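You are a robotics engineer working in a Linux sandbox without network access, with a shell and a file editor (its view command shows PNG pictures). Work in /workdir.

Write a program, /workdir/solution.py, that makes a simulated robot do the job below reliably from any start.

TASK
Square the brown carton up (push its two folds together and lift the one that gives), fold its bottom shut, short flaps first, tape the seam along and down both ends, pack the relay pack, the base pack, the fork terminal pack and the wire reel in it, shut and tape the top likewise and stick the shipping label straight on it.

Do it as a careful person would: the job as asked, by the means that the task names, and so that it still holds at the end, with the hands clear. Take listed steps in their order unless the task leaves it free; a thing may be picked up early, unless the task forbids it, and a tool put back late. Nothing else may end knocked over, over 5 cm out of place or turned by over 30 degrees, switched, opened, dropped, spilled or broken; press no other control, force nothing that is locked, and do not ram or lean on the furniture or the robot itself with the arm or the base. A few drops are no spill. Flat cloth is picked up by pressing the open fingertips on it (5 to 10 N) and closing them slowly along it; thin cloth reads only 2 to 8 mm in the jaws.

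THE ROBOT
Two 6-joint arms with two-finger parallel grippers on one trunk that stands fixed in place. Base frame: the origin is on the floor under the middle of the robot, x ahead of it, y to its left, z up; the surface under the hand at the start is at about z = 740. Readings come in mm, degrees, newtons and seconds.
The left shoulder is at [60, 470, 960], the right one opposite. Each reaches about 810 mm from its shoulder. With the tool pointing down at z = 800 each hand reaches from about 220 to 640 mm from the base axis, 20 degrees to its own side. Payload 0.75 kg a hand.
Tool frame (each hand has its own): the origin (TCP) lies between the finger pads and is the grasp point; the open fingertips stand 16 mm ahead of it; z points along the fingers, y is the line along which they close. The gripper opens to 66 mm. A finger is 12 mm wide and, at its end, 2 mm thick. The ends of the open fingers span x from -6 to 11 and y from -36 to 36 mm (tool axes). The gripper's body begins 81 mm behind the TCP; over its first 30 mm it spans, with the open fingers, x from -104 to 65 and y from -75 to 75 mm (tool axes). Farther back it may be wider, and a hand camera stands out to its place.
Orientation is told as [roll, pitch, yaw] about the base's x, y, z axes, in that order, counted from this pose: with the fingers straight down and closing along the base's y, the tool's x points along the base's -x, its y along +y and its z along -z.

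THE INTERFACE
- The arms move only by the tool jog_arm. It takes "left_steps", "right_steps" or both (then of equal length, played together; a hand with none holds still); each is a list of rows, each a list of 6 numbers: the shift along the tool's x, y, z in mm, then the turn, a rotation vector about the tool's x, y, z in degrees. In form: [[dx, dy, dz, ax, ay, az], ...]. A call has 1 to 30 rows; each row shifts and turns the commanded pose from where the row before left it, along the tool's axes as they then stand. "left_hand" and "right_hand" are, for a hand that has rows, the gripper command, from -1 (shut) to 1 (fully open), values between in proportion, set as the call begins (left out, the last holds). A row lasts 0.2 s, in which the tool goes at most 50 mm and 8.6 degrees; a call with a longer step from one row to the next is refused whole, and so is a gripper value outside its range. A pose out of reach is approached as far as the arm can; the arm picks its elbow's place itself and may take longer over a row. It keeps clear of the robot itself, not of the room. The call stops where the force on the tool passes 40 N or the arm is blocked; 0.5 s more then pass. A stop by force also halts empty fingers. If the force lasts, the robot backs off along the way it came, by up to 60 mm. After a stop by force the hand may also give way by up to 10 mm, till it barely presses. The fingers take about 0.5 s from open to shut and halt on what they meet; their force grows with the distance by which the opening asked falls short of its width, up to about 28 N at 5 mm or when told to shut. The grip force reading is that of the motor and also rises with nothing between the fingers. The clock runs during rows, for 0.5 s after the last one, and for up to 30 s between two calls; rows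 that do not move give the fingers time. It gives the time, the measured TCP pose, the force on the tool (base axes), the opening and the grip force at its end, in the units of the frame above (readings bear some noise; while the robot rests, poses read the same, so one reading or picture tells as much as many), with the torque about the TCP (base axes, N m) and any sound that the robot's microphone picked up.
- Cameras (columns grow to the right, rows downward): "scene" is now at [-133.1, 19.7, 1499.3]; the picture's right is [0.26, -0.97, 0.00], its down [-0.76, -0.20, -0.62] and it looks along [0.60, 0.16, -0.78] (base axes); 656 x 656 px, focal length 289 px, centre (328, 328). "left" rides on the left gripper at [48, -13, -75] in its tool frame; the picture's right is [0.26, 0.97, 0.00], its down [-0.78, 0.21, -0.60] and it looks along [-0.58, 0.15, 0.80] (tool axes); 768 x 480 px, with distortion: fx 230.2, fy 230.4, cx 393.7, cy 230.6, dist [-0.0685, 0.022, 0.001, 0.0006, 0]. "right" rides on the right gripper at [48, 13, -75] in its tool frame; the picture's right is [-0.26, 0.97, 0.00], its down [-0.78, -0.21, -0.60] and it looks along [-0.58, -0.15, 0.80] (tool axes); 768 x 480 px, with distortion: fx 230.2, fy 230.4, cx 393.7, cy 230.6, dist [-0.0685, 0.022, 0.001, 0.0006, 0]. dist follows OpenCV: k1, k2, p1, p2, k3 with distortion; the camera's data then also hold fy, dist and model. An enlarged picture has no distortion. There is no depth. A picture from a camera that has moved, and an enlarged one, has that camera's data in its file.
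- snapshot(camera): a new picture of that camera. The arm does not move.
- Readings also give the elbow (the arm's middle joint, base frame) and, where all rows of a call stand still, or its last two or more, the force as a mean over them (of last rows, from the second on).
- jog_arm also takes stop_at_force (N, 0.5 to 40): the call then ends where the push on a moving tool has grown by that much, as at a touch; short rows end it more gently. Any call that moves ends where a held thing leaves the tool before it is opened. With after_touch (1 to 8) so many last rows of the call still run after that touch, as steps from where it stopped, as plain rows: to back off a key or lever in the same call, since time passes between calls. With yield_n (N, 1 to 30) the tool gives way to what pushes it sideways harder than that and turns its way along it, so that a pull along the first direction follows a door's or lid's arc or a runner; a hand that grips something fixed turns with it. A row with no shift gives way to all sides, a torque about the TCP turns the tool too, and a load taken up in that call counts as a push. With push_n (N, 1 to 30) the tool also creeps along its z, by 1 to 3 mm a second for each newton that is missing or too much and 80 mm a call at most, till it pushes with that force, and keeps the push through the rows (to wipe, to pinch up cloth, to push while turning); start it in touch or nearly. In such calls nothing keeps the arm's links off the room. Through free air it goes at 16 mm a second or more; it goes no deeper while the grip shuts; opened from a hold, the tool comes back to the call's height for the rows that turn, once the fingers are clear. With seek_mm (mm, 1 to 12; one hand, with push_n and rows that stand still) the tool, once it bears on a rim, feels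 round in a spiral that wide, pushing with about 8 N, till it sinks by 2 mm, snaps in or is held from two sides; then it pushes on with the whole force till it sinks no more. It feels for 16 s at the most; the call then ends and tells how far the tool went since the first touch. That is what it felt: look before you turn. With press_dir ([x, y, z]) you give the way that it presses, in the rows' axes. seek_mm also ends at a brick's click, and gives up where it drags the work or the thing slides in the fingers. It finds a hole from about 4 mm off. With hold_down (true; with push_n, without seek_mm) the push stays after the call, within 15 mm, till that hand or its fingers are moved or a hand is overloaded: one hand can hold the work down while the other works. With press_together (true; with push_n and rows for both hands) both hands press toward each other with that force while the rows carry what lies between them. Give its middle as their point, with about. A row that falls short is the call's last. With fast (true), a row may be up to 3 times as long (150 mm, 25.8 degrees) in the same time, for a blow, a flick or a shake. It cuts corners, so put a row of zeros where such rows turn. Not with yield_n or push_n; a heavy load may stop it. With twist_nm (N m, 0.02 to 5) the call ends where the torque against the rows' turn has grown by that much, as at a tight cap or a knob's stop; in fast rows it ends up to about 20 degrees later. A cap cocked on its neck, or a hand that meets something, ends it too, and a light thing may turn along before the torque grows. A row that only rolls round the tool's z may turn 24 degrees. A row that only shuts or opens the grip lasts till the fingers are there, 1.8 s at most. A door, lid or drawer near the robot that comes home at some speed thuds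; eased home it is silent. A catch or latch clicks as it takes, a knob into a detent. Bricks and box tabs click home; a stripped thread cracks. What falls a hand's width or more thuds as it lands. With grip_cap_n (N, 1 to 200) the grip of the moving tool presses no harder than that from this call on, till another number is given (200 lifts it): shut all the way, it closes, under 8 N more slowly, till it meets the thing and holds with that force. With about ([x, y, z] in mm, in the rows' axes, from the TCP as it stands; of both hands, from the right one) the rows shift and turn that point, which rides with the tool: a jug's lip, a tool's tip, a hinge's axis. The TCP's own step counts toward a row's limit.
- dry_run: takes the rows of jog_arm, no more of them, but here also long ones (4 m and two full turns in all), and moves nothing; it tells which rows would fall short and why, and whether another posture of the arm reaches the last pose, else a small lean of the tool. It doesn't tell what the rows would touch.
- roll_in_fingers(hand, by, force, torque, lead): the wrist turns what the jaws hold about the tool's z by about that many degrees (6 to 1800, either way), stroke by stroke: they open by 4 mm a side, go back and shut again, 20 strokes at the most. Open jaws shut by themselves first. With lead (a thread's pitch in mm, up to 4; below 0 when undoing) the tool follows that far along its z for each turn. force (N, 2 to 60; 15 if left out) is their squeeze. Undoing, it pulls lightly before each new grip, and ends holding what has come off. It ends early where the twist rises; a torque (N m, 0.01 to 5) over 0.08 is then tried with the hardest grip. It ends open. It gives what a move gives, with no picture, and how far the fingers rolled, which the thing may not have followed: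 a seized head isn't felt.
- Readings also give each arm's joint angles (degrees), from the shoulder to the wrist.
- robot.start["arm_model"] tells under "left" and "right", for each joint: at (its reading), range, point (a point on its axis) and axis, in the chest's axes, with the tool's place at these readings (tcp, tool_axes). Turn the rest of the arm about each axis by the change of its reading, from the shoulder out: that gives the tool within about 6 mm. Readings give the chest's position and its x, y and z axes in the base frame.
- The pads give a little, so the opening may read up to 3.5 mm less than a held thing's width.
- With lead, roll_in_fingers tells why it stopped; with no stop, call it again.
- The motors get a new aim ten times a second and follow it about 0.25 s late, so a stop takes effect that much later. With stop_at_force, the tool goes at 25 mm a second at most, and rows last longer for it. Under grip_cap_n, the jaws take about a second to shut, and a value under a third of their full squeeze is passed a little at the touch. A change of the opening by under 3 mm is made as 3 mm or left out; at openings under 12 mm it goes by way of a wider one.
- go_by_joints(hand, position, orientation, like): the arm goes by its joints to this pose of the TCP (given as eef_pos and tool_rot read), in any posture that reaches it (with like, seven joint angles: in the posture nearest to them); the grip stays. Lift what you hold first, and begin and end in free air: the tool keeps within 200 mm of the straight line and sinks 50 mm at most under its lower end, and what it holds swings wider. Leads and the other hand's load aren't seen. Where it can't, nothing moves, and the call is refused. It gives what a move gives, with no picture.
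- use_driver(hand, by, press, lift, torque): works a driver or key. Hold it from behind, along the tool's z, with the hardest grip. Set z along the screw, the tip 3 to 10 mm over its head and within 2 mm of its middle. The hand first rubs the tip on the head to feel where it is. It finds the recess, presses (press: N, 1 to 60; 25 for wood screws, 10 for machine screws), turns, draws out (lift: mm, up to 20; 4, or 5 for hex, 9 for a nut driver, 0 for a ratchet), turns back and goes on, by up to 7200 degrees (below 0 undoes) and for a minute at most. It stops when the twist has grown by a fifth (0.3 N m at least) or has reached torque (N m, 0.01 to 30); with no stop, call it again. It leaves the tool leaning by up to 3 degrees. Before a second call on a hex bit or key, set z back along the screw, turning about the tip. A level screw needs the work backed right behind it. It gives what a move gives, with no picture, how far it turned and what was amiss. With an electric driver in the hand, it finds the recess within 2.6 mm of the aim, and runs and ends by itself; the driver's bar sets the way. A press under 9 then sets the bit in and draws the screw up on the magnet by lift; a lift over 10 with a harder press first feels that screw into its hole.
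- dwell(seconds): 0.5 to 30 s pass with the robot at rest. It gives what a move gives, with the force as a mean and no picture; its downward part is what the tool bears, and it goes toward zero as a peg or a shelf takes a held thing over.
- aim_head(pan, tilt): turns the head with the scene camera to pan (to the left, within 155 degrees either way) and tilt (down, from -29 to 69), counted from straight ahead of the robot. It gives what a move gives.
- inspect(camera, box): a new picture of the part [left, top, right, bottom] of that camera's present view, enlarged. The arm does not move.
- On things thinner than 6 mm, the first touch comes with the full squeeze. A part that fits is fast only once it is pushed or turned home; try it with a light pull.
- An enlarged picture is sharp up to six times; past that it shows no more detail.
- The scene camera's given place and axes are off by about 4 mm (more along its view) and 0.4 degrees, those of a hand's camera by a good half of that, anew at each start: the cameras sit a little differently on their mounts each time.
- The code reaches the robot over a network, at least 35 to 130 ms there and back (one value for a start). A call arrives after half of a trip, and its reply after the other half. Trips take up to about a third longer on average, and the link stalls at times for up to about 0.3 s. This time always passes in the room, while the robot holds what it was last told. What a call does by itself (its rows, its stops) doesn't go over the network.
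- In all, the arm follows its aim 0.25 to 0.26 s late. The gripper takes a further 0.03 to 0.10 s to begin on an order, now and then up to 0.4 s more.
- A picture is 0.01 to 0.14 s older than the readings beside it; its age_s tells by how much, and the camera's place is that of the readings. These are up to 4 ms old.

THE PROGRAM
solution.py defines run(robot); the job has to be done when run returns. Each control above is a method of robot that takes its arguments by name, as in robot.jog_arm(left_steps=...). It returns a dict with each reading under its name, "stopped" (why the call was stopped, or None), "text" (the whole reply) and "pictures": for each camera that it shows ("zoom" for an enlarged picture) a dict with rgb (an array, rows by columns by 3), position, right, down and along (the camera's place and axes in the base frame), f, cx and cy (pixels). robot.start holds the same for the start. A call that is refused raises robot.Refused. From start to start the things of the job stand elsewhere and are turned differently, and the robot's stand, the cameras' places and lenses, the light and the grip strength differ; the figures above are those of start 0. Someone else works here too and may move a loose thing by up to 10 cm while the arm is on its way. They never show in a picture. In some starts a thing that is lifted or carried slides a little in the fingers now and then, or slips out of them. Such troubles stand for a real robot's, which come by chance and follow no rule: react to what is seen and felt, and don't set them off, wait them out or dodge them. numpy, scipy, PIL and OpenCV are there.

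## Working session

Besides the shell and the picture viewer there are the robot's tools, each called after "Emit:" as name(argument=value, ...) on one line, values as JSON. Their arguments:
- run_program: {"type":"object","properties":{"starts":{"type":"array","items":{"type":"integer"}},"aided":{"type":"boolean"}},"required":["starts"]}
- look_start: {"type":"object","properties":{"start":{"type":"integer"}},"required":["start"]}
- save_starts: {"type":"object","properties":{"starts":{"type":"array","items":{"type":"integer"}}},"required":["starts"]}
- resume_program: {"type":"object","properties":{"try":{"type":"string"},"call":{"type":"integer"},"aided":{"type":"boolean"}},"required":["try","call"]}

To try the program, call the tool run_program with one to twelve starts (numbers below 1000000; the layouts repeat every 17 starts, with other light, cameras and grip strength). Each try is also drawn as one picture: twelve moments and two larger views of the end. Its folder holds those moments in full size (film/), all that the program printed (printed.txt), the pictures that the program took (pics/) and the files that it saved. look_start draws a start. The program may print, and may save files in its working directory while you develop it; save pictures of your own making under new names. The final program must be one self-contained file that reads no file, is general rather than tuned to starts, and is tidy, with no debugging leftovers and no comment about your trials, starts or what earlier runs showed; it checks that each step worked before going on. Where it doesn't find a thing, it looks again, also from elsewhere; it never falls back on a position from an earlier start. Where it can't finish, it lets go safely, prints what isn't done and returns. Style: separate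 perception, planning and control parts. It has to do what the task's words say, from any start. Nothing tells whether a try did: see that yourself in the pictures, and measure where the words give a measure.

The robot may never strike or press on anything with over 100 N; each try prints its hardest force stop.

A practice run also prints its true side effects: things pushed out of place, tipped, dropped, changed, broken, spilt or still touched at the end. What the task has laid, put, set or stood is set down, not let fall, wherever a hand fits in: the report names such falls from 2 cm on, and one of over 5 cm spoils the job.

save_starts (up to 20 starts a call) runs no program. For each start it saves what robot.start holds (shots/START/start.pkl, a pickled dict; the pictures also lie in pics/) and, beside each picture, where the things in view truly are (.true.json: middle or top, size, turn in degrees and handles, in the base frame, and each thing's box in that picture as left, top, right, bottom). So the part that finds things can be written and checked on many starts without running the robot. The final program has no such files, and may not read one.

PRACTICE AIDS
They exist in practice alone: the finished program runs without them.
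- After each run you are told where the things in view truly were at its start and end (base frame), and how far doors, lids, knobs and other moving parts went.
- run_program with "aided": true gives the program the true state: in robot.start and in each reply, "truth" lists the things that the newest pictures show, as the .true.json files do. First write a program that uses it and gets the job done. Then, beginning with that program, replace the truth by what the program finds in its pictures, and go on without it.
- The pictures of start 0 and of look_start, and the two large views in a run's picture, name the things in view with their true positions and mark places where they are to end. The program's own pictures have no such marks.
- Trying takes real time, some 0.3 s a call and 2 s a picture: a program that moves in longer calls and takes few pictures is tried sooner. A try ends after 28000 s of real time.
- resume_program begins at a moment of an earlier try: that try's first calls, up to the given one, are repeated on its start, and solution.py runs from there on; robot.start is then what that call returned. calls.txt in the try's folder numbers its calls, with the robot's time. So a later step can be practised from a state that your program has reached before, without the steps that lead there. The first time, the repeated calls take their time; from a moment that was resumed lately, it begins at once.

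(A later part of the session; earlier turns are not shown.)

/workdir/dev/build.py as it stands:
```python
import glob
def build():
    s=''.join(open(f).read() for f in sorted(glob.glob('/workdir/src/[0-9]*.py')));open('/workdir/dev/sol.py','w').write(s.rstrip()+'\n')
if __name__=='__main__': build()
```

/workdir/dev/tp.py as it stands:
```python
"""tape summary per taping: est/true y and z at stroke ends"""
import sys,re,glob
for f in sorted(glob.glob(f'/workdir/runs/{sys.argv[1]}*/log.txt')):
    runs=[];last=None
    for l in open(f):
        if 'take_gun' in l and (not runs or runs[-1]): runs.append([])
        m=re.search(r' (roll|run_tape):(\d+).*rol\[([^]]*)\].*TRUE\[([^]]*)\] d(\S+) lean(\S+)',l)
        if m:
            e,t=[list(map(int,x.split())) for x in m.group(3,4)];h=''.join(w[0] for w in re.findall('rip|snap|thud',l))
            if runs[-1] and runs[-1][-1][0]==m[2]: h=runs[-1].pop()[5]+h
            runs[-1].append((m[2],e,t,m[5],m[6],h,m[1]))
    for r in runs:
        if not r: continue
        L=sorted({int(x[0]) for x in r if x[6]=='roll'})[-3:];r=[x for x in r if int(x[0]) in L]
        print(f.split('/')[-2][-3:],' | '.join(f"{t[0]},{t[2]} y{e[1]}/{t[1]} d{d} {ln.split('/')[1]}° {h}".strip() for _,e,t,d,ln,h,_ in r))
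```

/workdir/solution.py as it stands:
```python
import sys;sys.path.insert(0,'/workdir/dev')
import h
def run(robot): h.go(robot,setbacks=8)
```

```bash
cd /workdir; python3 dev/build.py; python3 dev/lint.py; cp solution.py dev/harness_solution.py; cp dev/sol.py solution.py; cp dev/sol.py dev/sol_120.py; head -30 solution.py
python3 dev/tp.py 120 | cut -c1-220
```

```text
2430 lines
"""Squares up a flat carton, shuts and tapes its bottom, packs it, shuts and tapes its top and labels it.

Lengths are in mm, angles in degrees, forces in N. Poses are 4 x 4 matrices in the base frame;
the pose of a hand is that of the point between its fingertips, with the tool's axes.
"""
import contextlib
import functools
import itertools
import math
import re
from collections import namedtuple

import cv2
import numpy as np
from scipy.spatial.transform import Rotation

# ----------------------------------------------------------------------------------------------
# Geometry
# ----------------------------------------------------------------------------------------------

X, Y, Z = np.eye(3)


def sin(angle):
    return math.sin(math.radians(angle))


def cos(angle):
    return math.cos(math.radians(angle))

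229 129,-40 y-5/1 d4 0° r | 128,-2 y-4/0 d7 0° r | 134,38 y-5/-5 d1 1° | 98,14 y5/3 d2 -0° r | 68,13 y2/3 d2 -0° r | 68,14 y4/2 d3 -0° | -95,15 y-1/1 d3 0° rrrrr | -121,-14 y-1/2 d-3 1° r | -116,-38 y0/4 d-3 1° r | -135,
229 130,-39 y-2/0 d4 -1° r | 129,-4 y-4/0 d7 -1° r | 133,34 y-5/-3 d0 -0° | 103,16 y3/5 d2 0° r | 76,15 y0/5 d3 0° r | 74,16 y2/5 d5 -0° | -92,15 y-1/5 d5 -0° rrrrr | -124,-17 y0/8 d-4 1° r | -124,-41 y1/4 d-4 -0° r | -1
240 130,-41 y-6/2 d4 -1° r | 130,-9 y-5/4 d7 -1° r | 131,38 y-4/4 d1 -0° | 95,15 y0/5 d2 1° r | 68,16 y-2/4 d3 0° r | 65,15 y1/6 d4 1° | -96,15 y-2/5 d5 1° rrrrr | -120,-17 y-4/0 d-1 0° r | -119,-39 y-1/2 d-2 1° r | -138
240 123,-40 y-5/4 d4 -1° r | 123,-5 y-4/6 d7 -1° r | 123,34 y-5/6 d1 0° | 92,16 y-5/4 d2 2° r | 61,16 y-7/3 d3 1° r | 59,15 y-3/3 d4 1° | -105,15 y-6/-1 d4 1° rrrrr | -127,-12 y-3/3 d1 2° r | -126,-32 y-2/4 d1 2° r | -14
241 128,-52 y-2/3 d8 -0° | 128,-14 y-3/0 d12 0° rr | 128,27 y-4/-2 d0 -0° | 91,16 y2/0 d5 -1° r | 63,15 y-1/-5 d7 -2° r | 61,14 y0/-3 d7 -1° | -104,14 y-2/-10 d9 -3° rrs | -124,-23 y-2/-12 d-3 -3° | -125,-48 y-1/-11 d-4 
241 126,-47 y-1/6 d6 -0° r | 123,-7 y-1/4 d9 -0° r | 130,35 y-3/2 d0 0° | 89,15 y-2/0 d4 0° r | 63,15 y-5/-2 d7 0° r | 61,15 y-3/0 d7 0° | -103,14 y-3/-3 d8 -0° rrrrr | -122,-12 y-2/-1 d2 1° r | -115,-33 y-2/-2 d2 1° r |
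241 129,-48 y-1/0 d7 -1° | 128,-12 y-2/-3 d11 -1° rr | 133,27 y-3/-4 d1 -1° | 95,15 y0/-4 d6 -2° r | 64,13 y-3/-6 d8 -2° r | 65,16 y-2/-5 d9 -2° | -101,17 y-5/-12 d12 -3° s | -124,-27 y-4/-15 d-4 -4° | -124,-53 y-1/-14 d
241 130,-48 y-3/1 d7 -0° r | 129,-10 y-3/-2 d12 -1° r | 129,27 y-5/-1 d0 -0° | 96,15 y0/0 d5 0° r | 66,16 y-4/-3 d8 -1° r | 65,14 y-3/-2 d8 0° | -99,17 y-5/-13 d12 -3° rs | -125,-29 y-5/-10 d-4 -2° | -124,-52 y-2/-10 d-5
241 130,-49 y3/7 d7 -0° r | 129,-10 y3/4 d12 -1° r | 132,26 y3/8 d1 -0° | 97,16 y2/4 d5 0° r | 67,14 y-1/2 d7 0° r | 66,15 y2/4 d8 -0° | -101,15 y0/0 d9 -0° rrrrr | -124,-22 y2/-1 d-3 -2° r | -124,-49 y5/-3 d-4 -2° rsr |
242 129,-38 y-5/-2 d4 -1° r | 130,0 y-1/0 d7 -0° r | 129,42 y-2/0 d0 1° | 93,14 y2/1 d2 1° r | 63,15 y-1/0 d2 0° rr | 61,14 y2/1 d3 0° | -99,14 y-1/0 d4 1° rrrrr | -120,-17 y-3/-5 d-2 -0° r | -114,-38 y-2/-3 d-2 -1° r | 
242 127,-37 y-6/-3 d4 -0° r | 122,6 y0/5 d7 0° r | 130,37 y-6/-4 d1 1° | 94,17 y-1/-1 d2 1° r | 64,16 y-3/0 d2 1° r | 62,15 y0/-1 d3 0° | -100,15 y-2/-1 d4 1° rrrrr | -125,-13 y-3/1 d0 2° r | -124,-31 y1/3 d0 2° r | -138
243 128,-39 y-4/-1 d5 0° r | 128,-3 y-3/0 d9 0° r | 132,39 y-4/-3 d1 1° | 98,15 y-1/2 d2 -0° r | 67,15 y-2/2 d3 -1° r | 66,15 y2/4 d3 -0° | -98,15 y-4/4 d4 0° rrrrr | -119,-10 y-2/3 d-2 0° r | -115,-34 y-3/2 d-2 -1° r | 
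243 124,-36 y-1/4 d4 -0° r | 116,8 y5/8 d8 0° r | 131,38 y-3/-2 d1 1° | 95,16 y-1/3 d3 0° r | 65,15 y-4/4 d3 1° r | 64,15 y0/4 d4 -0° | -101,15 y-3/7 d4 1° rrrrr | -125,-8 y-3/10 d1 1° r | -125,-29 y-1/11 d1 1° r | -136,
244 128,-49 y-5/-2 d4 0° r | 128,-15 y-6/-1 d7 0° r | 134,31 y-7/-1 d1 1° | 97,14 y0/7 d3 1° r | 69,15 y-4/3 d5 1° r | 66,14 y-1/2 d5 2° | -94,14 y-2/1 d6 2° rrrrr | -122,-18 y-3/-7 d-2 -2° r | -124,-41 y0/-7 d-3 -2° r |
244 128,-46 y-3/0 d6 -0° r | 127,-10 y-6/-3 d9 -0° r | 131,29 y-7/-5 d1 0° | 95,16 y2/4 d3 -0° r | 66,16 y-3/0 d5 -0° r | 65,15 y1/3 d5 -0° | -99,14 y-3/2 d7 0° rrrrr | -126,-13 y-2/5 d1 1° r | -125,-35 y-1/7 d1 0° r | -
245 126,-39 y-5/0 d4 -0° r | 127,-1 y-3/3 d8 -0° r | 132,40 y-4/3 d1 1° | 94,14 y-4/-1 d3 1° r | 64,14 y-6/-1 d4 1° r | 62,14 y-3/1 d4 1° | -100,13 y-5/-2 d5 1° rrrrr | -120,-11 y-4/0 d1 1° r | -113,-34 y-3/1 d1 1° r | -
245 126,-40 y-5/0 d5 0° r | 128,-5 y-5/0 d8 0° r | 132,36 y-3/1 d1 0° | 96,15 y-1/-1 d2 0° r | 68,16 y-2/0 d4 0° r | 66,15 y-2/-1 d5 -0° | -97,14 y-3/-1 d6 0° rrrrr | -125,-21 y-4/-2 d-1 1° r | -122,-28 y4/-2 d0 -0° | -1
246 130,-41 y-5/0 d4 -1° r | 130,-6 y-4/1 d7 -0° r | 135,38 y-4/-2 d1 0° | 101,15 y2/3 d2 -0° r | 74,15 y-1/-1 d2 -2° r | 73,15 y1/0 d4 -1° | -92,15 y-1/1 d4 -1° rrrrr | -112,-14 y-3/2 d-2 -0° r | -110,-35 y0/4 d-3 0° r 
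246 127,-39 y-4/-1 d3 -0° r | 128,-6 y-4/-1 d6 -0° r | 131,33 y-6/-1 d-0 0° | 98,14 y-1/3 d1 1° r | 70,14 y-3/-1 d2 -0° r | 69,15 y-1/2 d3 -0° | -98,13 y-4/-1 d3 -0° rrrrr | -123,-11 y-2/3 d-1 1° r | -123,-33 y-2/3 d-1 0
247 132,-43 y-8/-1 d3 -1° r | 133,-7 y-7/-4 d5 -1° r | 136,35 y-5/-5 d0 -0° | 100,15 y6/6 d1 -0° r | 70,14 y3/3 d1 -1° r | 70,16 y8/4 d3 -1° | -95,15 y2/-1 d3 -1° rrrrr | -118,-13 y-1/-2 d-2 -0° r | -116,-37 y0/-4 d-2 -1
247 126,-42 y-5/2 d4 -1° r | 127,-6 y-4/2 d6 -0° r | 128,32 y-5/4 d0 0° | 96,15 y-1/2 d2 1° r | 64,13 y-4/1 d2 1° r | 63,14 y-2/0 d3 1° | -97,15 y-2/-1 d4 1° rrrrr | -125,-11 y-1/1 d-0 2° r | -123,-30 y1/0 d-1 1° r | -13
248 127,-43 y-5/-1 d4 -2° r | 129,-9 y-6/0 d7 -1° r | 133,37 y-5/1 d1 -0° | 94,15 y-2/2 d3 1° r | 66,14 y-4/0 d4 0° rr | 66,15 y-3/1 d6 1° | -97,13 y-3/1 d7 1° rrrrr | -125,-22 y-1/-1 d-1 -1° r | -124,-44 y-1/1 d-1 -1° r
248 129,-45 y-4/0 d5 -1° r | 129,-10 y-5/0 d8 -1° r | 131,28 y-5/1 d1 -0° | 95,14 y0/4 d3 0° r | 66,15 y-2/2 d3 -0° r | 66,16 y1/5 d5 0° | -97,15 y-2/3 d5 0° rrrrr | -126,-20 y-2/3 d-1 1° r | -125,-43 y0/1 d-1 1° r | -14
249 130,-39 y-4/-2 d6 -0° r | 130,-4 y-4/-4 d10 0° r | 129,36 y-5/-8 d1 0° | 92,14 y7/3 d2 -1° r | 64,16 y3/1 d4 -2° r | 63,16 y5/4 d4 -1° | -102,15 y2/-4 d6 -3° rrr | -123,-14 y-2/-9 d-1 -3° | -120,-38 y1/-5 d-1 -2° | -
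249 129,-38 y-4/-1 d5 -0° r | 131,-1 y-3/0 d9 -0° r | 133,42 y-5/-5 d2 -0° | 95,15 y2/4 d2 -0° r | 64,15 y-1/2 d3 -1° r | 64,15 y3/5 d4 -1° | -98,15 y-1/7 d6 0° rrrrr | -123,-19 y-4/0 d-2 -1° r | -115,-41 y-3/-1 d-2 -1° 
249 128,-38 y-4/0 d6 -0° r | 125,3 y-2/1 d8 -0° r | 132,37 y-5/-3 d1 0° | 91,17 y-1/2 d3 0° r | 63,16 y-4/2 d4 0° r | 60,15 y0/4 d4 0° | -103,16 y-3/2 d7 0° rrrrr | -126,-20 y-4/1 d-2 -0° r | -124,-31 y4/2 d-2 -1° | -140
250 129,-44 y-7/0 d5 -1° r | 128,-8 y-6/3 d7 -0° r | 135,37 y-4/5 d1 -0° | 89,14 y-3/1 d2 1° r | 61,14 y-4/-1 d3 1° r | 60,15 y-3/-1 d4 1° | -103,14 y-3/-5 d5 1° rrrrr | -125,-14 y-1/-1 d-1 0° r | -125,-36 y-1/-3 d-1 0° 
250 127,-43 y-6/-2 d4 -2° r | 128,-7 y-6/-1 d6 -2° r | 131,32 y-5/0 d1 -1° | 92,15 y-4/-1 d3 0° r | 62,14 y-6/-3 d4 -0° r | 62,15 y-4/-3 d5 -0° | -101,14 y-2/-1 d7 -0° rrrrr | -125,-13 y0/3 d1 1° r | -125,-28 y3/4 d1 1° 
```

Emit:
run_program(starts=[251,252,253,254,255,256,257,258,259,260,261,262], aided=false)

```text
start 251: the program ran to its end; ended at 1325 s after 573 calls; force stops 0; side effects: none; picture: runs/121_start251/film.png
truly, at the start (base frame, mm): relay pack middle [451.0, 211.0, 759.0], turned 49.0 degrees; brown carton inside top [405.0, -175.0, 818.0], turned -90.0 degrees; base pack middle [374.0, 5.0, 757.0], turned 25.0 degrees; fork terminal pack middle [553.0, 175.0, 755.0], turned 1.0 degrees; wire reel middle [481.0, 38.0, 758.0], turned 31.0 degrees; shipping label middle [580.0, 60.0, 815.0], turned -90.0 degrees; brown carton left bottom flap middle [365.0, -140.0, 748.0], turned to 0.0 degrees (shut 90.0, open 0.0); brown carton front bottom flap middle [361.0, -175.0, 742.0], turned to 0.0 degrees (shut 90.0, open 0.0); brown carton left wall middle [450.0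, -140.0, 748.0], turned to 2.0 degrees (shut 90.0, open 0.0); brown carton back bottom flap middle [361.0, -325.0, 751.0], turned to 0.0 degrees (shut 90.0, open 0.0); brown carton back wall middle [450.0, -325.0, 751.0], turned to 178.0 degrees (shut 90.0, open 0.0); brown carton left top flap middle [535.0, -140.0, 748.0], turned to 0.0 degrees (shut 90.0, open 0.0); brown carton front top flap middle [539.0, -175.0, 742.0], turned to 0.0 degrees (shut 90.0, open 0.0); brown carton back top flap middle [539.0, -325.0, 751.0], turned to 0.0 degrees (shut 90.0, open 0.0)
truly, at the end (base frame, mm): brown carton middle [352.0, -132.0, 792.0], turned 161.0 degrees; relay pack middle [348.0, -57.0, 765.0], turned -18.0 degrees; base pack middle [417.0, -82.0, 764.0], turned -19.0 degrees; fork terminal pack middle [390.0, -32.0, 797.0], turned -17.0 degrees; wire reel middle [364.0, -98.0, 801.0], turned -77.0 degrees; shipping label middle [388.0, -31.0, 845.0], turned -107.0 degrees; red tape gun middle [477.0, -567.0, 769.0], turned 10.0 degrees
truly, parts that move: brown carton left bottom flap turns from 90 (shut) to 0 (open) degrees: 0 at the start, 0 to 153.1 on the way, 89.7 at the end; brown carton front bottom flap turns from 90 (shut) to 0 (open) degrees: 0 at the start, -1.3 to 90.6 on the way, 90 at the end; brown carton left wall turns from 90 (shut) to 0 (open) degrees: 2 at the start, 2 to 135 on the way, 89.2 at the end; brown carton back bottom flap turns from 90 (shut) to 0 (open) degrees: 0 at the start, -1.3 to 90.5 on the way, 90 at the end; brown carton back wall turns from 90 (shut) to 0 (open) degrees: 178 at the start, 45 to 178 on the way, 90.8 at the end; brown carton left top flap turns from 90 (shut) to 0 (open) degrees: 0 at the start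, -0.9 to 138.7 on the way, 91.6 at the end; brown carton front top flap turns from 90 (shut) to 0 (open) degrees: 0 at the start, -70.8 to 90.6 on the way, 90.4 at the end; brown carton back top flap turns from 90 (shut) to 0 (open) degrees: 0 at the start, -72.4 to 90.5 on the way, 90.4 at the end

start 252: the program ran to its end; ended at 1331 s after 580 calls; force stops 0; side effects: none; picture: runs/121_start252/film.png
truly, at the start (base frame, mm): brown carton middle [362.0, -291.0, 742.0], turned -64.0 degrees; relay pack middle [309.0, -97.0, 759.0], turned 89.0 degrees; brown carton inside top [322.0, -311.0, 818.0], turned -64.0 degrees; base pack middle [318.0, 149.0, 757.0], turned 12.0 degrees; fork terminal pack middle [416.0, -7.0, 755.0], turned 121.0 degrees; wire reel middle [526.0, 81.0, 758.0], turned -66.0 degrees; shipping label middle [573.0, -49.0, 815.0], turned -95.0 degrees; brown carton left wall middle [347.0, -260.0, 748.0], turned to 2.0 degrees (shut 90.0, open 0.0); brown carton left bottom flap middle [271.0, -297.0, 748.0], turned to 0.0 degrees (shut 90.0, open 0.0); brown carton front bottom flap middle [282.0, -330.0, 742.0], turned to 0.0 degrees (shut 90.0, open 0.0); brown carton back wall middle [428.0, -426.0, 751.0], turned to 178.0 degrees (shut 90.0, open 0.0); brown carton back bottom flap middle [348.0, -465.0, 751.0], turned to 0.0 degrees (shut 90.0, open 0.0); brown carton left top flap middle [423.0, -223.0, 748.0], turned to 0.0 degrees (shut 90.0, open 0.0); brown carton front top flap middle [442.0, -252.0, 742.0], turned to 0.0 degrees (shut 90.0, open 0.0); label feeder middle [599.0, -51.0, 777.0], turned -95.0 degrees; brown carton back top flap middle [508.0, -387.0, 751.0], turned to 0.0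 degrees (shut 90.0, open 0.0)
truly, at the end (base frame, mm): brown carton middle [296.0, -149.0, 792.0], turned 156.0 degrees; base pack middle [364.0, -104.0, 765.0], turned -24.0 degrees; fork terminal pack middle [341.0, -57.0, 797.0], turned -24.0 degrees; wire reel middle [310.0, -116.0, 800.0], turned -178.0 degrees; shipping label middle [342.0, -53.0, 845.0], turned -114.0 degrees; red tape gun middle [454.0, -710.0, 769.0], turned 30.0 degrees
truly, parts that move: brown carton left wall turns from 90 (shut) to 0 (open) degrees: 2 at the start, 2 to 135 on the way, 90.2 at the end; brown carton left bottom flap turns from 90 (shut) to 0 (open) degrees: 0 at the start, 0 to 154.1 on the way, 89.7 at the end; brown carton front bottom flap turns from 90 (shut) to 0 (open) degrees: 0 at the start, -0.1 to 90.8 on the way, 90 at the end; brown carton back wall turns from 90 (shut) to 0 (open) degrees: 178 at the start, 45 to 178 on the way, 89.8 at the end; brown carton back bottom flap turns from 90 (shut) to 0 (open) degrees: 0 at the start, 0 to 90.7 on the way, 90 at the end; brown carton left top flap turns from 90 (shut) to 0 (open) degrees: 0 at the start, -0.1 to 138.8 on the way, 90.6 at the end; brown carton front top flap turns from 90 (shut) to 0 (open) degrees: 0 at the start, -72.4 to 90.4 on the way, 90.3 at the end; brown carton back top flap turns from 90 (shut) to 0 (open) degrees: 0 at the start, -73.2 to 90.4 on the way, 90.4 at the end

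start 253: the program ran to its end; ended at 1298 s after 562 calls; force stops 0; side effects: none; picture: runs/121_start253/film.png
truly, at the start (base frame, mm): brown carton middle [400.0, -175.0, 742.0], turned -90.0 degrees; relay pack middle [312.0, 54.0, 759.0], turned 12.0 degrees; brown carton inside top [355.0, -175.0, 818.0], turned -90.0 degrees; base pack middle [346.0, 180.0, 757.0], turned -156.0 degrees; fork terminal pack middle [425.0, 30.0, 755.0], turned -93.0 degrees; wire reel middle [434.0, 217.0, 758.0], turned -106.0 degrees; shipping label middle [530.0, 60.0, 815.0], turned -90.0 degrees; brown carton left wall middle [400.0, -140.0, 748.0], turned to 2.0 degrees (shut 90.0, open 0.0); brown carton left bottom flap middle [315.0, -140.0, 748.0], turned to 0.0 degrees (shut 90.0, open 0.0); brown carton front bottom flap middle [311.0, -175.0, 742.0], turned to 0.0 degrees (shut 90.0, open 0.0); brown carton back wall middle [400.0, -325.0, 751.0], turned to 178.0 degrees (shut 90.0, open 0.0); brown carton back bottom flap middle [311.0, -325.0, 751.0], turned to 0.0 degrees (shut 90.0, open 0.0); brown carton left top flap middle [485.0, -140.0, 748.0], turned to 0.0 degrees (shut 90.0, open 0.0); brown carton front top flap middle [489.0, -175.0, 742.0], turned to 0.0 degrees (shut 90.0, open 0.0); brown carton back top flap middle [489.0, -325.0, 751.0], turned to 0.0 degrees (shut 90.0, open 0.0); label feeder middle [556.0, 60.0, 777.0], turned -90.0 degrees
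truly, at the end (base frame, mm): brown carton middle [302.0, -133.0, 792.0], turned 160.0 degrees; base pack middle [367.0, -82.0, 765.0], turned 160.0 degrees; fork terminal pack middle [339.0, -38.0, 797.0], turned 161.0 degrees; wire reel middle [314.0, -97.0, 800.0], turned 147.0 degrees; shipping label middle [339.0, -33.0, 845.0], turned -109.0 degrees; red tape gun middle [421.0, -569.0, 769.0], turned 10.0 degrees
truly, parts that move: brown carton left wall turns from 90 (shut) to 0 (open) degrees: 2 at the start, 2 to 135 on the way, 89.4 at the end; brown carton left bottom flap turns from 90 (shut) to 0 (open) degrees: 0 at the start, 0 to 154.7 on the way, 89.7 at the end; brown carton front bottom flap turns from 90 (shut) to 0 (open) degrees: 0 at the start, -0.1 to 90.7 on the way, 90 at the end; brown carton back wall turns from 90 (shut) to 0 (open) degrees: 178 at the start, 45 to 178 on the way, 90.6 at the end; brown carton back bottom flap turns from 90 (shut) to 0 (open) degrees: 0 at the start, -0.3 to 90.6 on the way, 90 at the end; brown carton left top flap turns from 90 (shut) to 0 (open) degrees: 0 at the start, -0.8 to 138.8 on the way, 91.2 at the end; brown carton front top flap turns from 90 (shut) to 0 (open) degrees: 0 at the start, -73.4 to 90.5 on the way, 90.4 at the end; brown carton back top flap turns from 90 (shut) to 0 (open) degrees: 0 at the start, -73.7 to 90.5 on the way, 90.4 at the end

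start 254: the program ran to its end; ended at 1349 s after 590 calls; force stops 0; side effects: none; picture: runs/121_start254/film.png
truly, at the start (base frame, mm): brown carton middle [352.0, -179.0, 742.0], turned -93.0 degrees; relay pack middle [304.0, 82.0, 759.0], turned -95.0 degrees; brown carton inside top [308.0, -177.0, 818.0], turned -93.0 degrees; base pack middle [403.0, 233.0, 757.0], turned 103.0 degrees; fork terminal pack middle [414.0, 15.0, 755.0], turned 156.0 degrees; wire reel middle [525.0, 138.0, 758.0], turned -33.0 degrees; shipping label middle [514.0, 19.0, 815.0], turned -89.0 degrees; brown carton front top flap middle [441.0, -184.0, 742.0], turned to 0.0 degrees (shut 90.0, open 0.0); brown carton left top flap middle [439.0, -149.0, 748.0], turned to 0.0 degrees (shut 90.0, open 0.0); brown carton back top flap middle [433.0, -334.0, 751.0], turned to 0.0 degrees (shut 90.0, open 0.0); brown carton left wall middle [354.0, -144.0, 748.0], turned to 2.0 degrees (shut 90.0, open 0.0); brown carton back wall middle [345.0, -329.0, 751.0], turned to 178.0 degrees (shut 90.0, open 0.0); label feeder middle [540.0, 19.0, 777.0], turned -89.0 degrees; brown carton front bottom flap middle [264.0, -175.0, 742.0], turned to 0.0 degrees (shut 90.0, open 0.0); brown carton left bottom flap middle [269.0, -140.0, 748.0], turned to 0.0 degrees (shut 90.0, open 0.0); brown carton back bottom flap middle [256.0, -325.0, 751.0], turned to 0.0 degrees (shut 90.0, open 0.0)
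truly, at the end (base frame, mm): brown carton middle [308.0, -154.0, 792.0], turned 160.0 degrees; base pack middle [367.0, -103.0, 765.0], turned -20.0 degrees; wire reel middle [335.0, -109.0, 805.0], turned 161.0 degrees; shipping label middle [348.0, -54.0, 845.0], turned -109.0 degrees; red tape gun middle [415.0, -540.0, 769.0], turned 17.0 degrees
truly, parts that move: brown carton front top flap turns from 90 (shut) to 0 (open) degrees: 0 at the start, -72.9 to 90.4 on the way, 90.3 at the end; brown carton left top flap turns from 90 (shut) to 0 (open) degrees: 0 at the start, 0 to 138.9 on the way, 90.4 at the end; brown carton back top flap turns from 90 (shut) to 0 (open) degrees: 0 at the start, -71.8 to 90.4 on the way, 90.4 at the end; brown carton left wall turns from 90 (shut) to 0 (open) degrees: 2 at the start, 2 to 135 on the way, 89.3 at the end; brown carton back wall turns from 90 (shut) to 0 (open) degrees: 178 at the start, 45 to 178 on the way, 90.7 at the end; brown carton front bottom flap turns from 90 (shut) to 0 (open) degrees: 0 at the start, -0.1 to 90.7 on the way, 90 at the end; brown carton left bottom flap turns from 90 (shut) to 0 (open) degrees: 0 at the start, 0 to 154.1 on the way, 89.7 at the end; brown carton back bottom flap turns from 90 (shut) to 0 (open) degrees: 0 at the start, -0.2 to 90.5 on the way, 90 at the end

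start 255: the program ran to its end; ended at 1259 s after 559 calls; force stops 0; side effects: none; picture: runs/121_start255/film.png
truly, at the start (base frame, mm): brown carton middle [361.0, -85.0, 742.0], turned -67.0 degrees; relay pack middle [320.0, 122.0, 759.0], turned -98.0 degrees; brown carton inside top [320.0, -102.0, 818.0], turned -67.0 degrees; base pack middle [352.0, 351.0, 757.0], turned 74.0 degrees; fork terminal pack middle [435.0, 147.0, 755.0], turned -51.0 degrees; wire reel middle [389.0, 238.0, 758.0], turned 102.0 degrees; shipping label middle [569.0, 158.0, 815.0], turned -100.0 degrees; brown carton left wall middle [348.0, -52.0, 748.0], turned to 2.0 degrees (shut 90.0, open 0.0); brown carton left bottom flap middle [269.0, -85.0, 748.0], turned to 0.0 degrees (shut 90.0, open 0.0); brown carton front bottom flap middle [279.0, -119.0, 742.0], turned to 0.0 degrees (shut 90.0, open 0.0); brown carton left top flap middle [426.0, -20.0, 748.0], turned to 0.0 degrees (shut 90.0, open 0.0); brown carton front top flap middle [443.0, -51.0, 742.0], turned to 0.0 degrees (shut 90.0, open 0.0); brown carton back wall middle [419.0, -223.0, 751.0], turned to 178.0 degrees (shut 90.0, open 0.0); brown carton back bottom flap middle [336.0, -257.0, 751.0], turned to 0.0 degrees (shut 90.0, open 0.0); brown carton back top flap middle [501.0, -189.0, 751.0], turned to 0.0 degrees (shut 90.0, open 0.0); label feeder middle [595.0, 153.0, 777.0], turned -100.0 degrees
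truly, at the end (base frame, mm): brown carton middle [308.0, -108.0, 792.0], turned 159.0 degrees; base pack middle [366.0, -60.0, 765.0], turned -19.0 degrees; fork terminal pack middle [340.0, -15.0, 796.0], turned 158.0 degrees; wire reel middle [333.0, -70.0, 806.0], turned -18.0 degrees; shipping label middle [346.0, -14.0, 845.0], turned -112.0 degrees; red tape gun middle [461.0, -499.0, 769.0], turned 9.0 degrees
truly, parts that move: brown carton left wall turns from 90 (shut) to 0 (open) degrees: 2 at the start, 2 to 135 on the way, 88.7 at the end; brown carton left bottom flap turns from 90 (shut) to 0 (open) degrees: 0 at the start, 0 to 155.1 on the way, 89.7 at the end; brown carton front bottom flap turns from 90 (shut) to 0 (open) degrees: 0 at the start, -0.1 to 90.8 on the way, 90 at the end; brown carton left top flap turns from 90 (shut) to 0 (open) degrees: 0 at the start, 0 to 138.9 on the way, 90 at the end; brown carton front top flap turns from 90 (shut) to 0 (open) degrees: 0 at the start, -71.9 to 90.4 on the way, 90.2 at the end; brown carton back wall turns from 90 (shut) to 0 (open) degrees: 178 at the start, 45 to 178 on the way, 91.3 at the end; brown carton back bottom flap turns from 90 (shut) to 0 (open) degrees: 0 at the start, -0.5 to 90.8 on the way, 90 at the end; brown carton back top flap turns from 90 (shut) to 0 (open) degrees: 0 at the start, -73.5 to 90.3 on the way, 90.3 at the end

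start 256: the program ran to its end; ended at 1313 s after 584 calls; force stops 0; side effects: none; picture: runs/121_start256/film.png
truly, at the start (base frame, mm): brown carton middle [414.0, -168.0, 742.0], turned -78.0 degrees; relay pack middle [311.0, 44.0, 759.0], turned -142.0 degrees; brown carton inside top [371.0, -177.0, 818.0], turned -78.0 degrees; base pack middle [291.0, 203.0, 757.0], turned -17.0 degrees; fork terminal pack middle [425.0, 63.0, 755.0], turned -165.0 degrees; wire reel middle [409.0, 227.0, 758.0], turned 12.0 degrees; shipping label middle [531.0, 107.0, 815.0], turned -103.0 degrees; brown carton left bottom flap middle [324.0, -151.0, 748.0], turned to 0.0 degrees (shut 90.0, open 0.0); brown carton front bottom flap middle [327.0, -186.0, 742.0], turned to 0.0 degrees (shut 90.0, open 0.0); brown carton left wall middle [407.0, -134.0, 748.0], turned to 2.0 degrees (shut 90.0, open 0.0); brown carton back bottom flap middle [358.0, -333.0, 751.0], turned to 0.0 degrees (shut 90.0, open 0.0); brown carton back wall middle [445.0, -315.0, 751.0], turned to 178.0 degrees (shut 90.0, open 0.0); brown carton left top flap middle [490.0, -117.0, 748.0], turned to 0.0 degrees (shut 90.0, open 0.0); brown carton front top flap middle [501.0, -150.0, 742.0], turned to 0.0 degrees (shut 90.0, open 0.0); label feeder middle [557.0, 101.0, 777.0], turned -103.0 degrees; brown carton back top flap middle [532.0, -297.0, 751.0], turned to 0.0 degrees (shut 90.0, open 0.0)
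truly, at the end (base frame, mm): brown carton middle [312.0, -135.0, 792.0], turned 161.0 degrees; base pack middle [375.0, -82.0, 765.0], turned 161.0 degrees; fork terminal pack middle [346.0, -36.0, 797.0], turned 162.0 degrees; wire reel middle [321.0, -98.0, 800.0], turned -95.0 degrees; shipping label middle [346.0, -34.0, 845.0], turned -109.0 degrees; red tape gun middle [469.0, -508.0, 769.0], turned 12.0 degrees
truly, parts that move: brown carton left bottom flap turns from 90 (shut) to 0 (open) degrees: 0 at the start, 0 to 153.7 on the way, 89.7 at the end; brown carton front bottom flap turns from 90 (shut) to 0 (open) degrees: 0 at the start, -1.2 to 90.4 on the way, 90 at the end; brown carton left wall turns from 90 (shut) to 0 (open) degrees: 2 at the start, 2 to 135 on the way, 89.1 at the end; brown carton back bottom flap turns from 90 (shut) to 0 (open) degrees: 0 at the start, -1.2 to 90.4 on the way, 90 at the end; brown carton back wall turns from 90 (shut) to 0 (open) degrees: 178 at the start, 45 to 178 on the way, 90.9 at the end; brown carton left top flap turns from 90 (shut) to 0 (open) degrees: 0 at the start, -0.8 to 139 on the way, 90.9 at the end; brown carton front top flap turns from 90 (shut) to 0 (open) degrees: 0 at the start, -73.5 to 90.5 on the way, 90.4 at the end; brown carton back top flap turns from 90 (shut) to 0 (open) degrees: 0 at the start, -72.8 to 90.5 on the way, 90.4 at the end

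start 257: the program ran to its end; ended at 1288 s after 584 calls; force stops 0; side effects: none; picture: runs/121_start257/film.png
truly, at the start (base frame, mm): relay pack middle [348.0, -65.0, 759.0], turned -176.0 degrees; brown carton inside top [405.0, -225.0, 818.0], turned -90.0 degrees; base pack middle [324.0, 39.0, 757.0], turned 8.0 degrees; fork terminal pack middle [480.0, 166.0, 755.0], turned 121.0 degrees; wire reel middle [430.0, 78.0, 758.0], turned 77.0 degrees; shipping label middle [580.0, 10.0, 815.0], turned -90.0 degrees; brown carton left bottom flap middle [365.0, -190.0, 748.0], turned to 0.0 degrees (shut 90.0, open 0.0); brown carton front bottom flap middle [361.0, -225.0, 742.0], turned to 0.0 degrees (shut 90.0, open 0.0); brown carton left wall middle [450.0, -190.0, 748.0], turned to 2.0 degrees (shut 90.0, open 0.0); brown carton back bottom flap middle [361.0, -375.0, 751.0], turned to 0.0 degrees (shut 90.0, open 0.0); brown carton back wall middle [450.0, -375.0, 751.0], turned to 178.0 degrees (shut 90.0, open 0.0); brown carton left top flap middle [535.0, -190.0, 748.0], turned to 0.0 degrees (shut 90.0, open 0.0); brown carton front top flap middle [539.0, -225.0, 742.0], turned to 0.0 degrees (shut 90.0, open 0.0); brown carton back top flap middle [539.0, -375.0, 751.0], turned to 0.0 degrees (shut 90.0, open 0.0); label feeder middle [606.0, 10.0, 777.0], turned -90.0 degrees
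truly, at the end (base frame, mm): brown carton middle [342.0, -138.0, 792.0], turned 161.0 degrees; fork terminal pack middle [371.0, -44.0, 796.0], turned -20.0 degrees; wire reel middle [367.0, -98.0, 806.0], turned -18.0 degrees; shipping label middle [375.0, -40.0, 845.0], turned -108.0 degrees; red tape gun middle [473.0, -620.0, 769.0], turned 10.0 degrees
truly, parts that move: brown carton left bottom flap turns from 90 (shut) to 0 (open) degrees: 0 at the start, 0 to 154.5 on the way, 89.7 at the end; brown carton front bottom flap turns from 90 (shut) to 0 (open) degrees: 0 at the start, -1.1 to 90.8 on the way, 90 at the end; brown carton left wall turns from 90 (shut) to 0 (open) degrees: 2 at the start, 2 to 135 on the way, 89.3 at the end; brown carton back bottom flap turns from 90 (shut) to 0 (open) degrees: 0 at the start, -1.2 to 90.5 on the way, 90 at the end; brown carton back wall turns from 90 (shut) to 0 (open) degrees: 178 at the start, 45 to 178 on the way, 90.7 at the end; brown carton left top flap turns from 90 (shut) to 0 (open) degrees: 0 at the start, 0 to 138.7 on the way, 92.8 at the end; brown carton front top flap turns from 90 (shut) to 0 (open) degrees: 0 at the start, -73 to 90.7 on the way, 90.5 at the end; brown carton back top flap turns from 90 (shut) to 0 (open) degrees: 0 at the start, -71.8 to 90.6 on the way, 90.5 at the end

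start 258: the program ran to its end; ended at 1294 s after 565 calls; force stops 0; side effects: none; picture: runs/121_start258/film.png
truly, at the start (base frame, mm): brown carton middle [380.0, -163.0, 742.0], turned -78.0 degrees; relay pack middle [371.0, 99.0, 759.0], turned 137.0 degrees; brown carton inside top [336.0, -173.0, 818.0], turned -78.0 degrees; base pack middle [404.0, 235.0, 757.0], turned -19.0 degrees; fork terminal pack middle [476.0, 25.0, 755.0], turned -6.0 degrees; wire reel middle [504.0, 302.0, 758.0], turned -151.0 degrees; shipping label middle [600.0, 140.0, 815.0], turned -70.0 degrees; brown carton left bottom flap middle [289.0, -147.0, 748.0], turned to 0.0 degrees (shut 90.0, open 0.0); brown carton front bottom flap middle [293.0, -182.0, 742.0], turned to 0.0 degrees (shut 90.0, open 0.0); brown carton left wall middle [373.0, -129.0, 748.0], turned to 2.0 degrees (shut 90.0, open 0.0); brown carton left top flap middle [456.0, -111.0, 748.0], turned to 0.0 degrees (shut 90.0, open 0.0); brown carton back bottom flap middle [324.0, -328.0, 751.0], turned to 0.0 degrees (shut 90.0, open 0.0); brown carton front top flap middle [467.0, -145.0, 742.0], turned to 0.0 degrees (shut 90.0, open 0.0); brown carton back wall middle [411.0, -310.0, 751.0], turned to 178.0 degrees (shut 90.0, open 0.0); brown carton back top flap middle [498.0, -292.0, 751.0], turned to 0.0 degrees (shut 90.0, open 0.0)
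truly, at the end (base frame, mm): brown carton middle [343.0, -135.0, 792.0], turned 161.0 degrees; relay pack middle [343.0, -57.0, 765.0], turned -16.0 degrees; base pack middle [409.0, -82.0, 765.0], turned 162.0 degrees; fork terminal pack middle [382.0, -34.0, 797.0], turned 160.0 degrees; wire reel middle [355.0, -98.0, 800.0], turned 98.0 degrees; shipping label middle [375.0, -35.0, 845.0], turned -110.0 degrees; red tape gun middle [534.0, -513.0, 769.0], turned -8.0 degrees
truly, parts that move: brown carton left bottom flap turns from 90 (shut) to 0 (open) degrees: 0 at the start, 0 to 152.4 on the way, 89.7 at the end; brown carton front bottom flap turns from 90 (shut) to 0 (open) degrees: 0 at the start, -1.1 to 90.9 on the way, 90 at the end; brown carton left wall turns from 90 (shut) to 0 (open) degrees: 2 at the start, 2 to 135 on the way, 90.5 at the end; brown carton left top flap turns from 90 (shut) to 0 (open) degrees: 0 at the start, 0 to 138.7 on the way, 91.1 at the end; brown carton back bottom flap turns from 90 (shut) to 0 (open) degrees: 0 at the start, -1.9 to 90.8 on the way, 90 at the end; brown carton front top flap turns from 90 (shut) to 0 (open) degrees: 0 at the start, -73.2 to 90.5 on the way, 90.4 at the end; brown carton back wall turns from 90 (shut) to 0 (open) degrees: 178 at the start, 45 to 178 on the way, 89.5 at the end; brown carton back top flap turns from 90 (shut) to 0 (open) degrees: 0 at the start, -71.3 to 90.5 on the way, 90.4 at the end

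start 259: the program ran to its end; ended at 1479 s after 632 calls; force stops 0; side effects: none; picture: runs/121_start259/film.png
truly, at the start (base frame, mm): brown carton middle [414.0, -238.0, 742.0], turned -99.0 degrees; relay pack middle [636.0, -118.0, 759.0], turned 175.0 degrees; brown carton inside top [370.0, -230.0, 818.0], turned -99.0 degrees; base pack middle [348.0, 24.0, 757.0], turned -43.0 degrees; fork terminal pack middle [461.0, -66.0, 755.0], turned -109.0 degrees; wire reel middle [461.0, 164.0, 758.0], turned -27.0 degrees; shipping label middle [587.0, 10.0, 815.0], turned -91.0 degrees; brown carton back bottom flap middle [301.0, -371.0, 751.0], turned to 0.0 degrees (shut 90.0, open 0.0); brown carton back wall middle [389.0, -386.0, 751.0], turned to 178.0 degrees (shut 90.0, open 0.0); brown carton left bottom flap middle [336.0, -189.0, 748.0], turned to 0.0 degrees (shut 90.0, open 0.0); label feeder middle [613.0, 10.0, 777.0], turned -91.0 degrees; brown carton front bottom flap middle [326.0, -223.0, 742.0], turned to 0.0 degrees (shut 90.0, open 0.0); brown carton left wall middle [419.0, -203.0, 748.0], turned to 2.0 degrees (shut 90.0, open 0.0); brown carton back top flap middle [477.0, -400.0, 751.0], turned to 0.0 degrees (shut 90.0, open 0.0); brown carton front top flap middle [501.0, -252.0, 742.0], turned to 0.0 degrees (shut 90.0, open 0.0); brown carton left top flap middle [503.0, -217.0, 748.0], turned to 0.0 degrees (shut 90.0, open 0.0)
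truly, at the end (base frame, mm): brown carton middle [350.0, -134.0, 792.0], turned 160.0 degrees; relay pack middle [346.0, -60.0, 765.0], turned 162.0 degrees; fork terminal pack middle [389.0, -34.0, 797.0], turned 162.0 degrees; wire reel middle [362.0, -97.0, 800.0], turned -134.0 degrees; shipping label middle [382.0, -34.0, 845.0], turned -110.0 degrees
truly, parts that move: brown carton back bottom flap turns from 90 (shut) to 0 (open) degrees: 0 at the start, -1.4 to 90.4 on the way, 90 at the end; brown carton back wall turns from 90 (shut) to 0 (open) degrees: 178 at the start, 45 to 178 on the way, 90.8 at the end; brown carton left bottom flap turns from 90 (shut) to 0 (open) degrees: 0 at the start, 0 to 153.3 on the way, 89.7 at the end; brown carton front bottom flap turns from 90 (shut) to 0 (open) degrees: 0 at the start, -1.4 to 90.5 on the way, 90 at the end; brown carton left wall turns from 90 (shut) to 0 (open) degrees: 2 at the start, 2 to 135 on the way, 89.2 at the end; brown carton back top flap turns from 90 (shut) to 0 (open) degrees: 0 at the start, -72.5 to 90.4 on the way, 90.4 at the end; brown carton front top flap turns from 90 (shut) to 0 (open) degrees: 0 at the start, -72.1 to 90.5 on the way, 90.3 at the end; brown carton left top flap turns from 90 (shut) to 0 (open) degrees: 0 at the start, -0.6 to 138.9 on the way, 90.6 at the end

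start 260: the program ran to its end; ended at 1341 s after 601 calls; force stops 1, the hardest at 42 N; side effects: none; picture: runs/121_start260/film.png
truly, at the start (base frame, mm): brown carton middle [371.0, -149.0, 742.0], turned -62.0 degrees; relay pack middle [320.0, 43.0, 759.0], turned -92.0 degrees; brown carton inside top [331.0, -170.0, 818.0], turned -62.0 degrees; base pack middle [367.0, 136.0, 757.0], turned 168.0 degrees; fork terminal pack middle [442.0, 239.0, 755.0], turned 129.0 degrees; wire reel middle [551.0, 165.0, 758.0], turned -110.0 degrees; shipping label middle [545.0, 12.0, 815.0], turned -111.0 degrees; brown carton left bottom flap middle [279.0, -158.0, 748.0], turned to 0.0 degrees (shut 90.0, open 0.0); brown carton left wall middle [355.0, -118.0, 748.0], turned to 2.0 degrees (shut 90.0, open 0.0); brown carton front bottom flap middle [292.0, -190.0, 742.0], turned to 0.0 degrees (shut 90.0, open 0.0); brown carton left top flap middle [430.0, -79.0, 748.0], turned to 0.0 degrees (shut 90.0, open 0.0); label feeder middle [569.0, 3.0, 777.0], turned -111.0 degrees; brown carton front top flap middle [450.0, -108.0, 742.0], turned to 0.0 degrees (shut 90.0, open 0.0); brown carton back bottom flap middle [361.0, -323.0, 751.0], turned to 0.0 degrees (shut 90.0, open 0.0); brown carton back wall middle [440.0, -282.0, 751.0], turned to 178.0 degrees (shut 90.0, open 0.0); brown carton back top flap middle [519.0, -241.0, 751.0], turned to 0.0 degrees (shut 90.0, open 0.0)
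truly, at the end (base frame, mm): brown carton middle [309.0, -136.0, 792.0], turned 159.0 degrees; base pack middle [372.0, -83.0, 765.0], turned -22.0 degrees; fork terminal pack middle [346.0, -33.0, 796.0], turned -20.0 degrees; wire reel middle [318.0, -97.0, 800.0], turned 143.0 degrees; shipping label middle [345.0, -35.0, 845.0], turned -110.0 degrees; red tape gun middle [412.0, -617.0, 769.0], turned 8.0 degrees
truly, parts that move: brown carton left bottom flap turns from 90 (shut) to 0 (open) degrees: 0 at the start, 0 to 150.9 on the way, 89.7 at the end; brown carton left wall turns from 90 (shut) to 0 (open) degrees: 2 at the start, 2 to 135 on the way, 89.2 at the end; brown carton front bottom flap turns from 90 (shut) to 0 (open) degrees: 0 at the start, -1.4 to 90.5 on the way, 90 at the end; brown carton left top flap turns from 90 (shut) to 0 (open) degrees: 0 at the start, -1.4 to 138.8 on the way, 90.5 at the end; brown carton front top flap turns from 90 (shut) to 0 (open) degrees: 0 at the start, -72.3 to 90.5 on the way, 90.3 at the end; brown carton back bottom flap turns from 90 (shut) to 0 (open) degrees: 0 at the start, -1.4 to 90.4 on the way, 90 at the end; brown carton back wall turns from 90 (shut) to 0 (open) degrees: 178 at the start, 45 to 178 on the way, 90.8 at the end; brown carton back top flap turns from 90 (shut) to 0 (open) degrees: 0 at the start, -71.9 to 90.4 on the way, 90.4 at the end

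start 261: the program ran to its end; ended at 1356 s after 572 calls; force stops 0; side effects: none; picture: runs/121_start261/film.png
truly, at the start (base frame, mm): relay pack middle [360.0, 25.0, 759.0], turned 49.0 degrees; brown carton inside top [458.0, -202.0, 818.0], turned -120.0 degrees; base pack middle [394.0, 216.0, 757.0], turned 76.0 degrees; fork terminal pack middle [479.0, 27.0, 755.0], turned 42.0 degrees; wire reel middle [345.0, -131.0, 758.0], turned 85.0 degrees; shipping label middle [596.0, 54.0, 815.0], turned -84.0 degrees; brown carton front bottom flap middle [420.0, -180.0, 742.0], turned to 0.0 degrees (shut 90.0, open 0.0); brown carton left bottom flap middle [440.0, -152.0, 748.0], turned to 0.0 degrees (shut 90.0, open 0.0); brown carton back bottom flap middle [345.0, -311.0, 751.0], turned to 0.0 degrees (shut 90.0, open 0.0); brown carton right bottom flap middle [331.0, -343.0, 744.0], turned to -0.0 degrees (shut 90.0, open 0.0); brown carton left wall middle [514.0, -194.0, 748.0], turned to 2.0 degrees (shut 90.0, open 0.0); brown carton back wall middle [422.0, -355.0, 751.0], turned to 178.0 degrees (shut 90.0, open 0.0); label feeder middle [622.0, 56.0, 777.0], turned -84.0 degrees; brown carton left top flap middle [588.0, -236.0, 748.0], turned to 0.0 degrees (shut 90.0, open 0.0); brown carton front top flap middle [574.0, -268.0, 742.0], turned to 0.0 degrees (shut 90.0, open 0.0); brown carton back top flap middle [500.0, -399.0, 751.0], turned to 0.0 degrees (shut 90.0, open 0.0)
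truly, at the end (base frame, mm): brown carton middle [354.0, -135.0, 792.0], turned 161.0 degrees; relay pack middle [352.0, -55.0, 765.0], turned -16.0 degrees; base pack middle [415.0, -78.0, 765.0], turned -15.0 degrees; fork terminal pack middle [389.0, -32.0, 796.0], turned -18.0 degrees; shipping label middle [388.0, -34.0, 845.0], turned -109.0 degrees; red tape gun middle [551.0, -599.0, 769.0], turned -12.0 degrees
truly, parts that move: brown carton front bottom flap turns from 90 (shut) to 0 (open) degrees: 0 at the start, -1.3 to 90.5 on the way, 90 at the end; brown carton left bottom flap turns from 90 (shut) to 0 (open) degrees: 0 at the start, 0 to 152.6 on the way, 89.7 at the end; brown carton back bottom flap turns from 90 (shut) to 0 (open) degrees: 0 at the start, -1.3 to 90.4 on the way, 90 at the end; brown carton right bottom flap turns from 90 (shut) to 0 (open) degrees: -0 at the start, -0 to 154.5 on the way, 89.7 at the end; brown carton left wall turns from 90 (shut) to 0 (open) degrees: 2 at the start, 2 to 135 on the way, 89.1 at the end; brown carton back wall turns from 90 (shut) to 0 (open) degrees: 178 at the start, 45 to 178 on the way, 90.9 at the end; brown carton left top flap turns from 90 (shut) to 0 (open) degrees: 0 at the start, 0 to 139 on the way, 90.5 at the end; brown carton front top flap turns from 90 (shut) to 0 (open) degrees: 0 at the start, -73.1 to 90.5 on the way, 90.3 at the end

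start 262: the program ran to its end; ended at 1469 s after 635 calls; force stops 0; side effects: none; picture: runs/121_start262/film.png
truly, at the start (base frame, mm): brown carton middle [325.0, -124.0, 742.0], turned -88.0 degrees; relay pack middle [383.0, 140.0, 759.0], turned 131.0 degrees; brown carton inside top [280.0, -126.0, 818.0], turned -88.0 degrees; base pack middle [336.0, 267.0, 757.0], turned 167.0 degrees; fork terminal pack middle [437.0, 27.0, 755.0], turned 140.0 degrees; wire reel middle [543.0, 228.0, 758.0], turned 165.0 degrees; shipping label middle [563.0, 89.0, 815.0], turned -82.0 degrees; brown carton left wall middle [324.0, -89.0, 748.0], turned to 2.0 degrees (shut 90.0, open 0.0); brown carton left bottom flap middle [239.0, -92.0, 748.0], turned to 0.0 degrees (shut 90.0, open 0.0); brown carton back wall middle [331.0, -274.0, 751.0], turned to 178.0 degrees (shut 90.0, open 0.0); brown carton front bottom flap middle [236.0, -128.0, 742.0], turned to 0.0 degrees (shut 90.0, open 0.0); brown carton back bottom flap middle [242.0, -277.0, 751.0], turned to 0.0 degrees (shut 90.0, open 0.0); brown carton left top flap middle [408.0, -86.0, 748.0], turned to 0.0 degrees (shut 90.0, open 0.0); brown carton front top flap middle [414.0, -121.0, 742.0], turned to 0.0 degrees (shut 90.0, open 0.0); brown carton back top flap middle [419.0, -271.0, 751.0], turned to 0.0 degrees (shut 90.0, open 0.0); label feeder middle [588.0, 92.0, 777.0], turned -82.0 degrees
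truly, at the end (base frame, mm): brown carton middle [306.0, -132.0, 792.0], turned 160.0 degrees; relay pack middle [308.0, -55.0, 765.0], turned -20.0 degrees; base pack middle [371.0, -80.0, 765.0], turned -20.0 degrees; fork terminal pack middle [343.0, -35.0, 797.0], turned -21.0 degrees; wire reel middle [316.0, -95.0, 800.0], turned 60.0 degrees; shipping label middle [338.0, -33.0, 845.0], turned -111.0 degrees; red tape gun middle [439.0, -510.0, 769.0], turned -8.0 degrees
truly, parts that move: brown carton left wall turns from 90 (shut) to 0 (open) degrees: 2 at the start, 2 to 135 on the way, 89.8 at the end; brown carton left bottom flap turns from 90 (shut) to 0 (open) degrees: 0 at the start, 0 to 151.8 on the way, 89.7 at the end; brown carton back wall turns from 90 (shut) to 0 (open) degrees: 178 at the start, 45 to 178 on the way, 90.2 at the end; brown carton front bottom flap turns from 90 (shut) to 0 (open) degrees: 0 at the start, -1 to 90.8 on the way, 90 at the end; brown carton back bottom flap turns from 90 (shut) to 0 (open) degrees: 0 at the start, -1.3 to 90.7 on the way, 90 at the end; brown carton left top flap turns from 90 (shut) to 0 (open) degrees: 0 at the start, 0 to 138.7 on the way, 90.4 at the end; brown carton front top flap turns from 90 (shut) to 0 (open) degrees: 0 at the start, -72.1 to 90.5 on the way, 90.3 at the end; brown carton back top flap turns from 90 (shut) to 0 (open) degrees: 0 at the start, -73.2 to 90.5 on the way, 90.3 at the end
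```

```bash
cd /workdir; ls runs/121_start254 runs/121_start254/film; ls runs/121_start254/pics | wc -l; ls runs/121_start254/pics | tail -8; cat runs/121_*/printed.txt | head
```

```text
runs/121_start254:
calls.txt
film
film.png
pics
printed.txt
solution.py

runs/121_start254/film:
00_0s.png
01_37s.png
02_87s.png
03_133s.png
04_214s.png
05_304s.png
06_490s.png
07_693s.png
08_862s.png
09_998s.png
10_1191s.png
11_1349s.png
274
638_zoom.json
638_zoom.png
639_zoom.json
639_zoom.png
647_zoom.json
647_zoom.png
648_zoom.json
648_zoom.png
```

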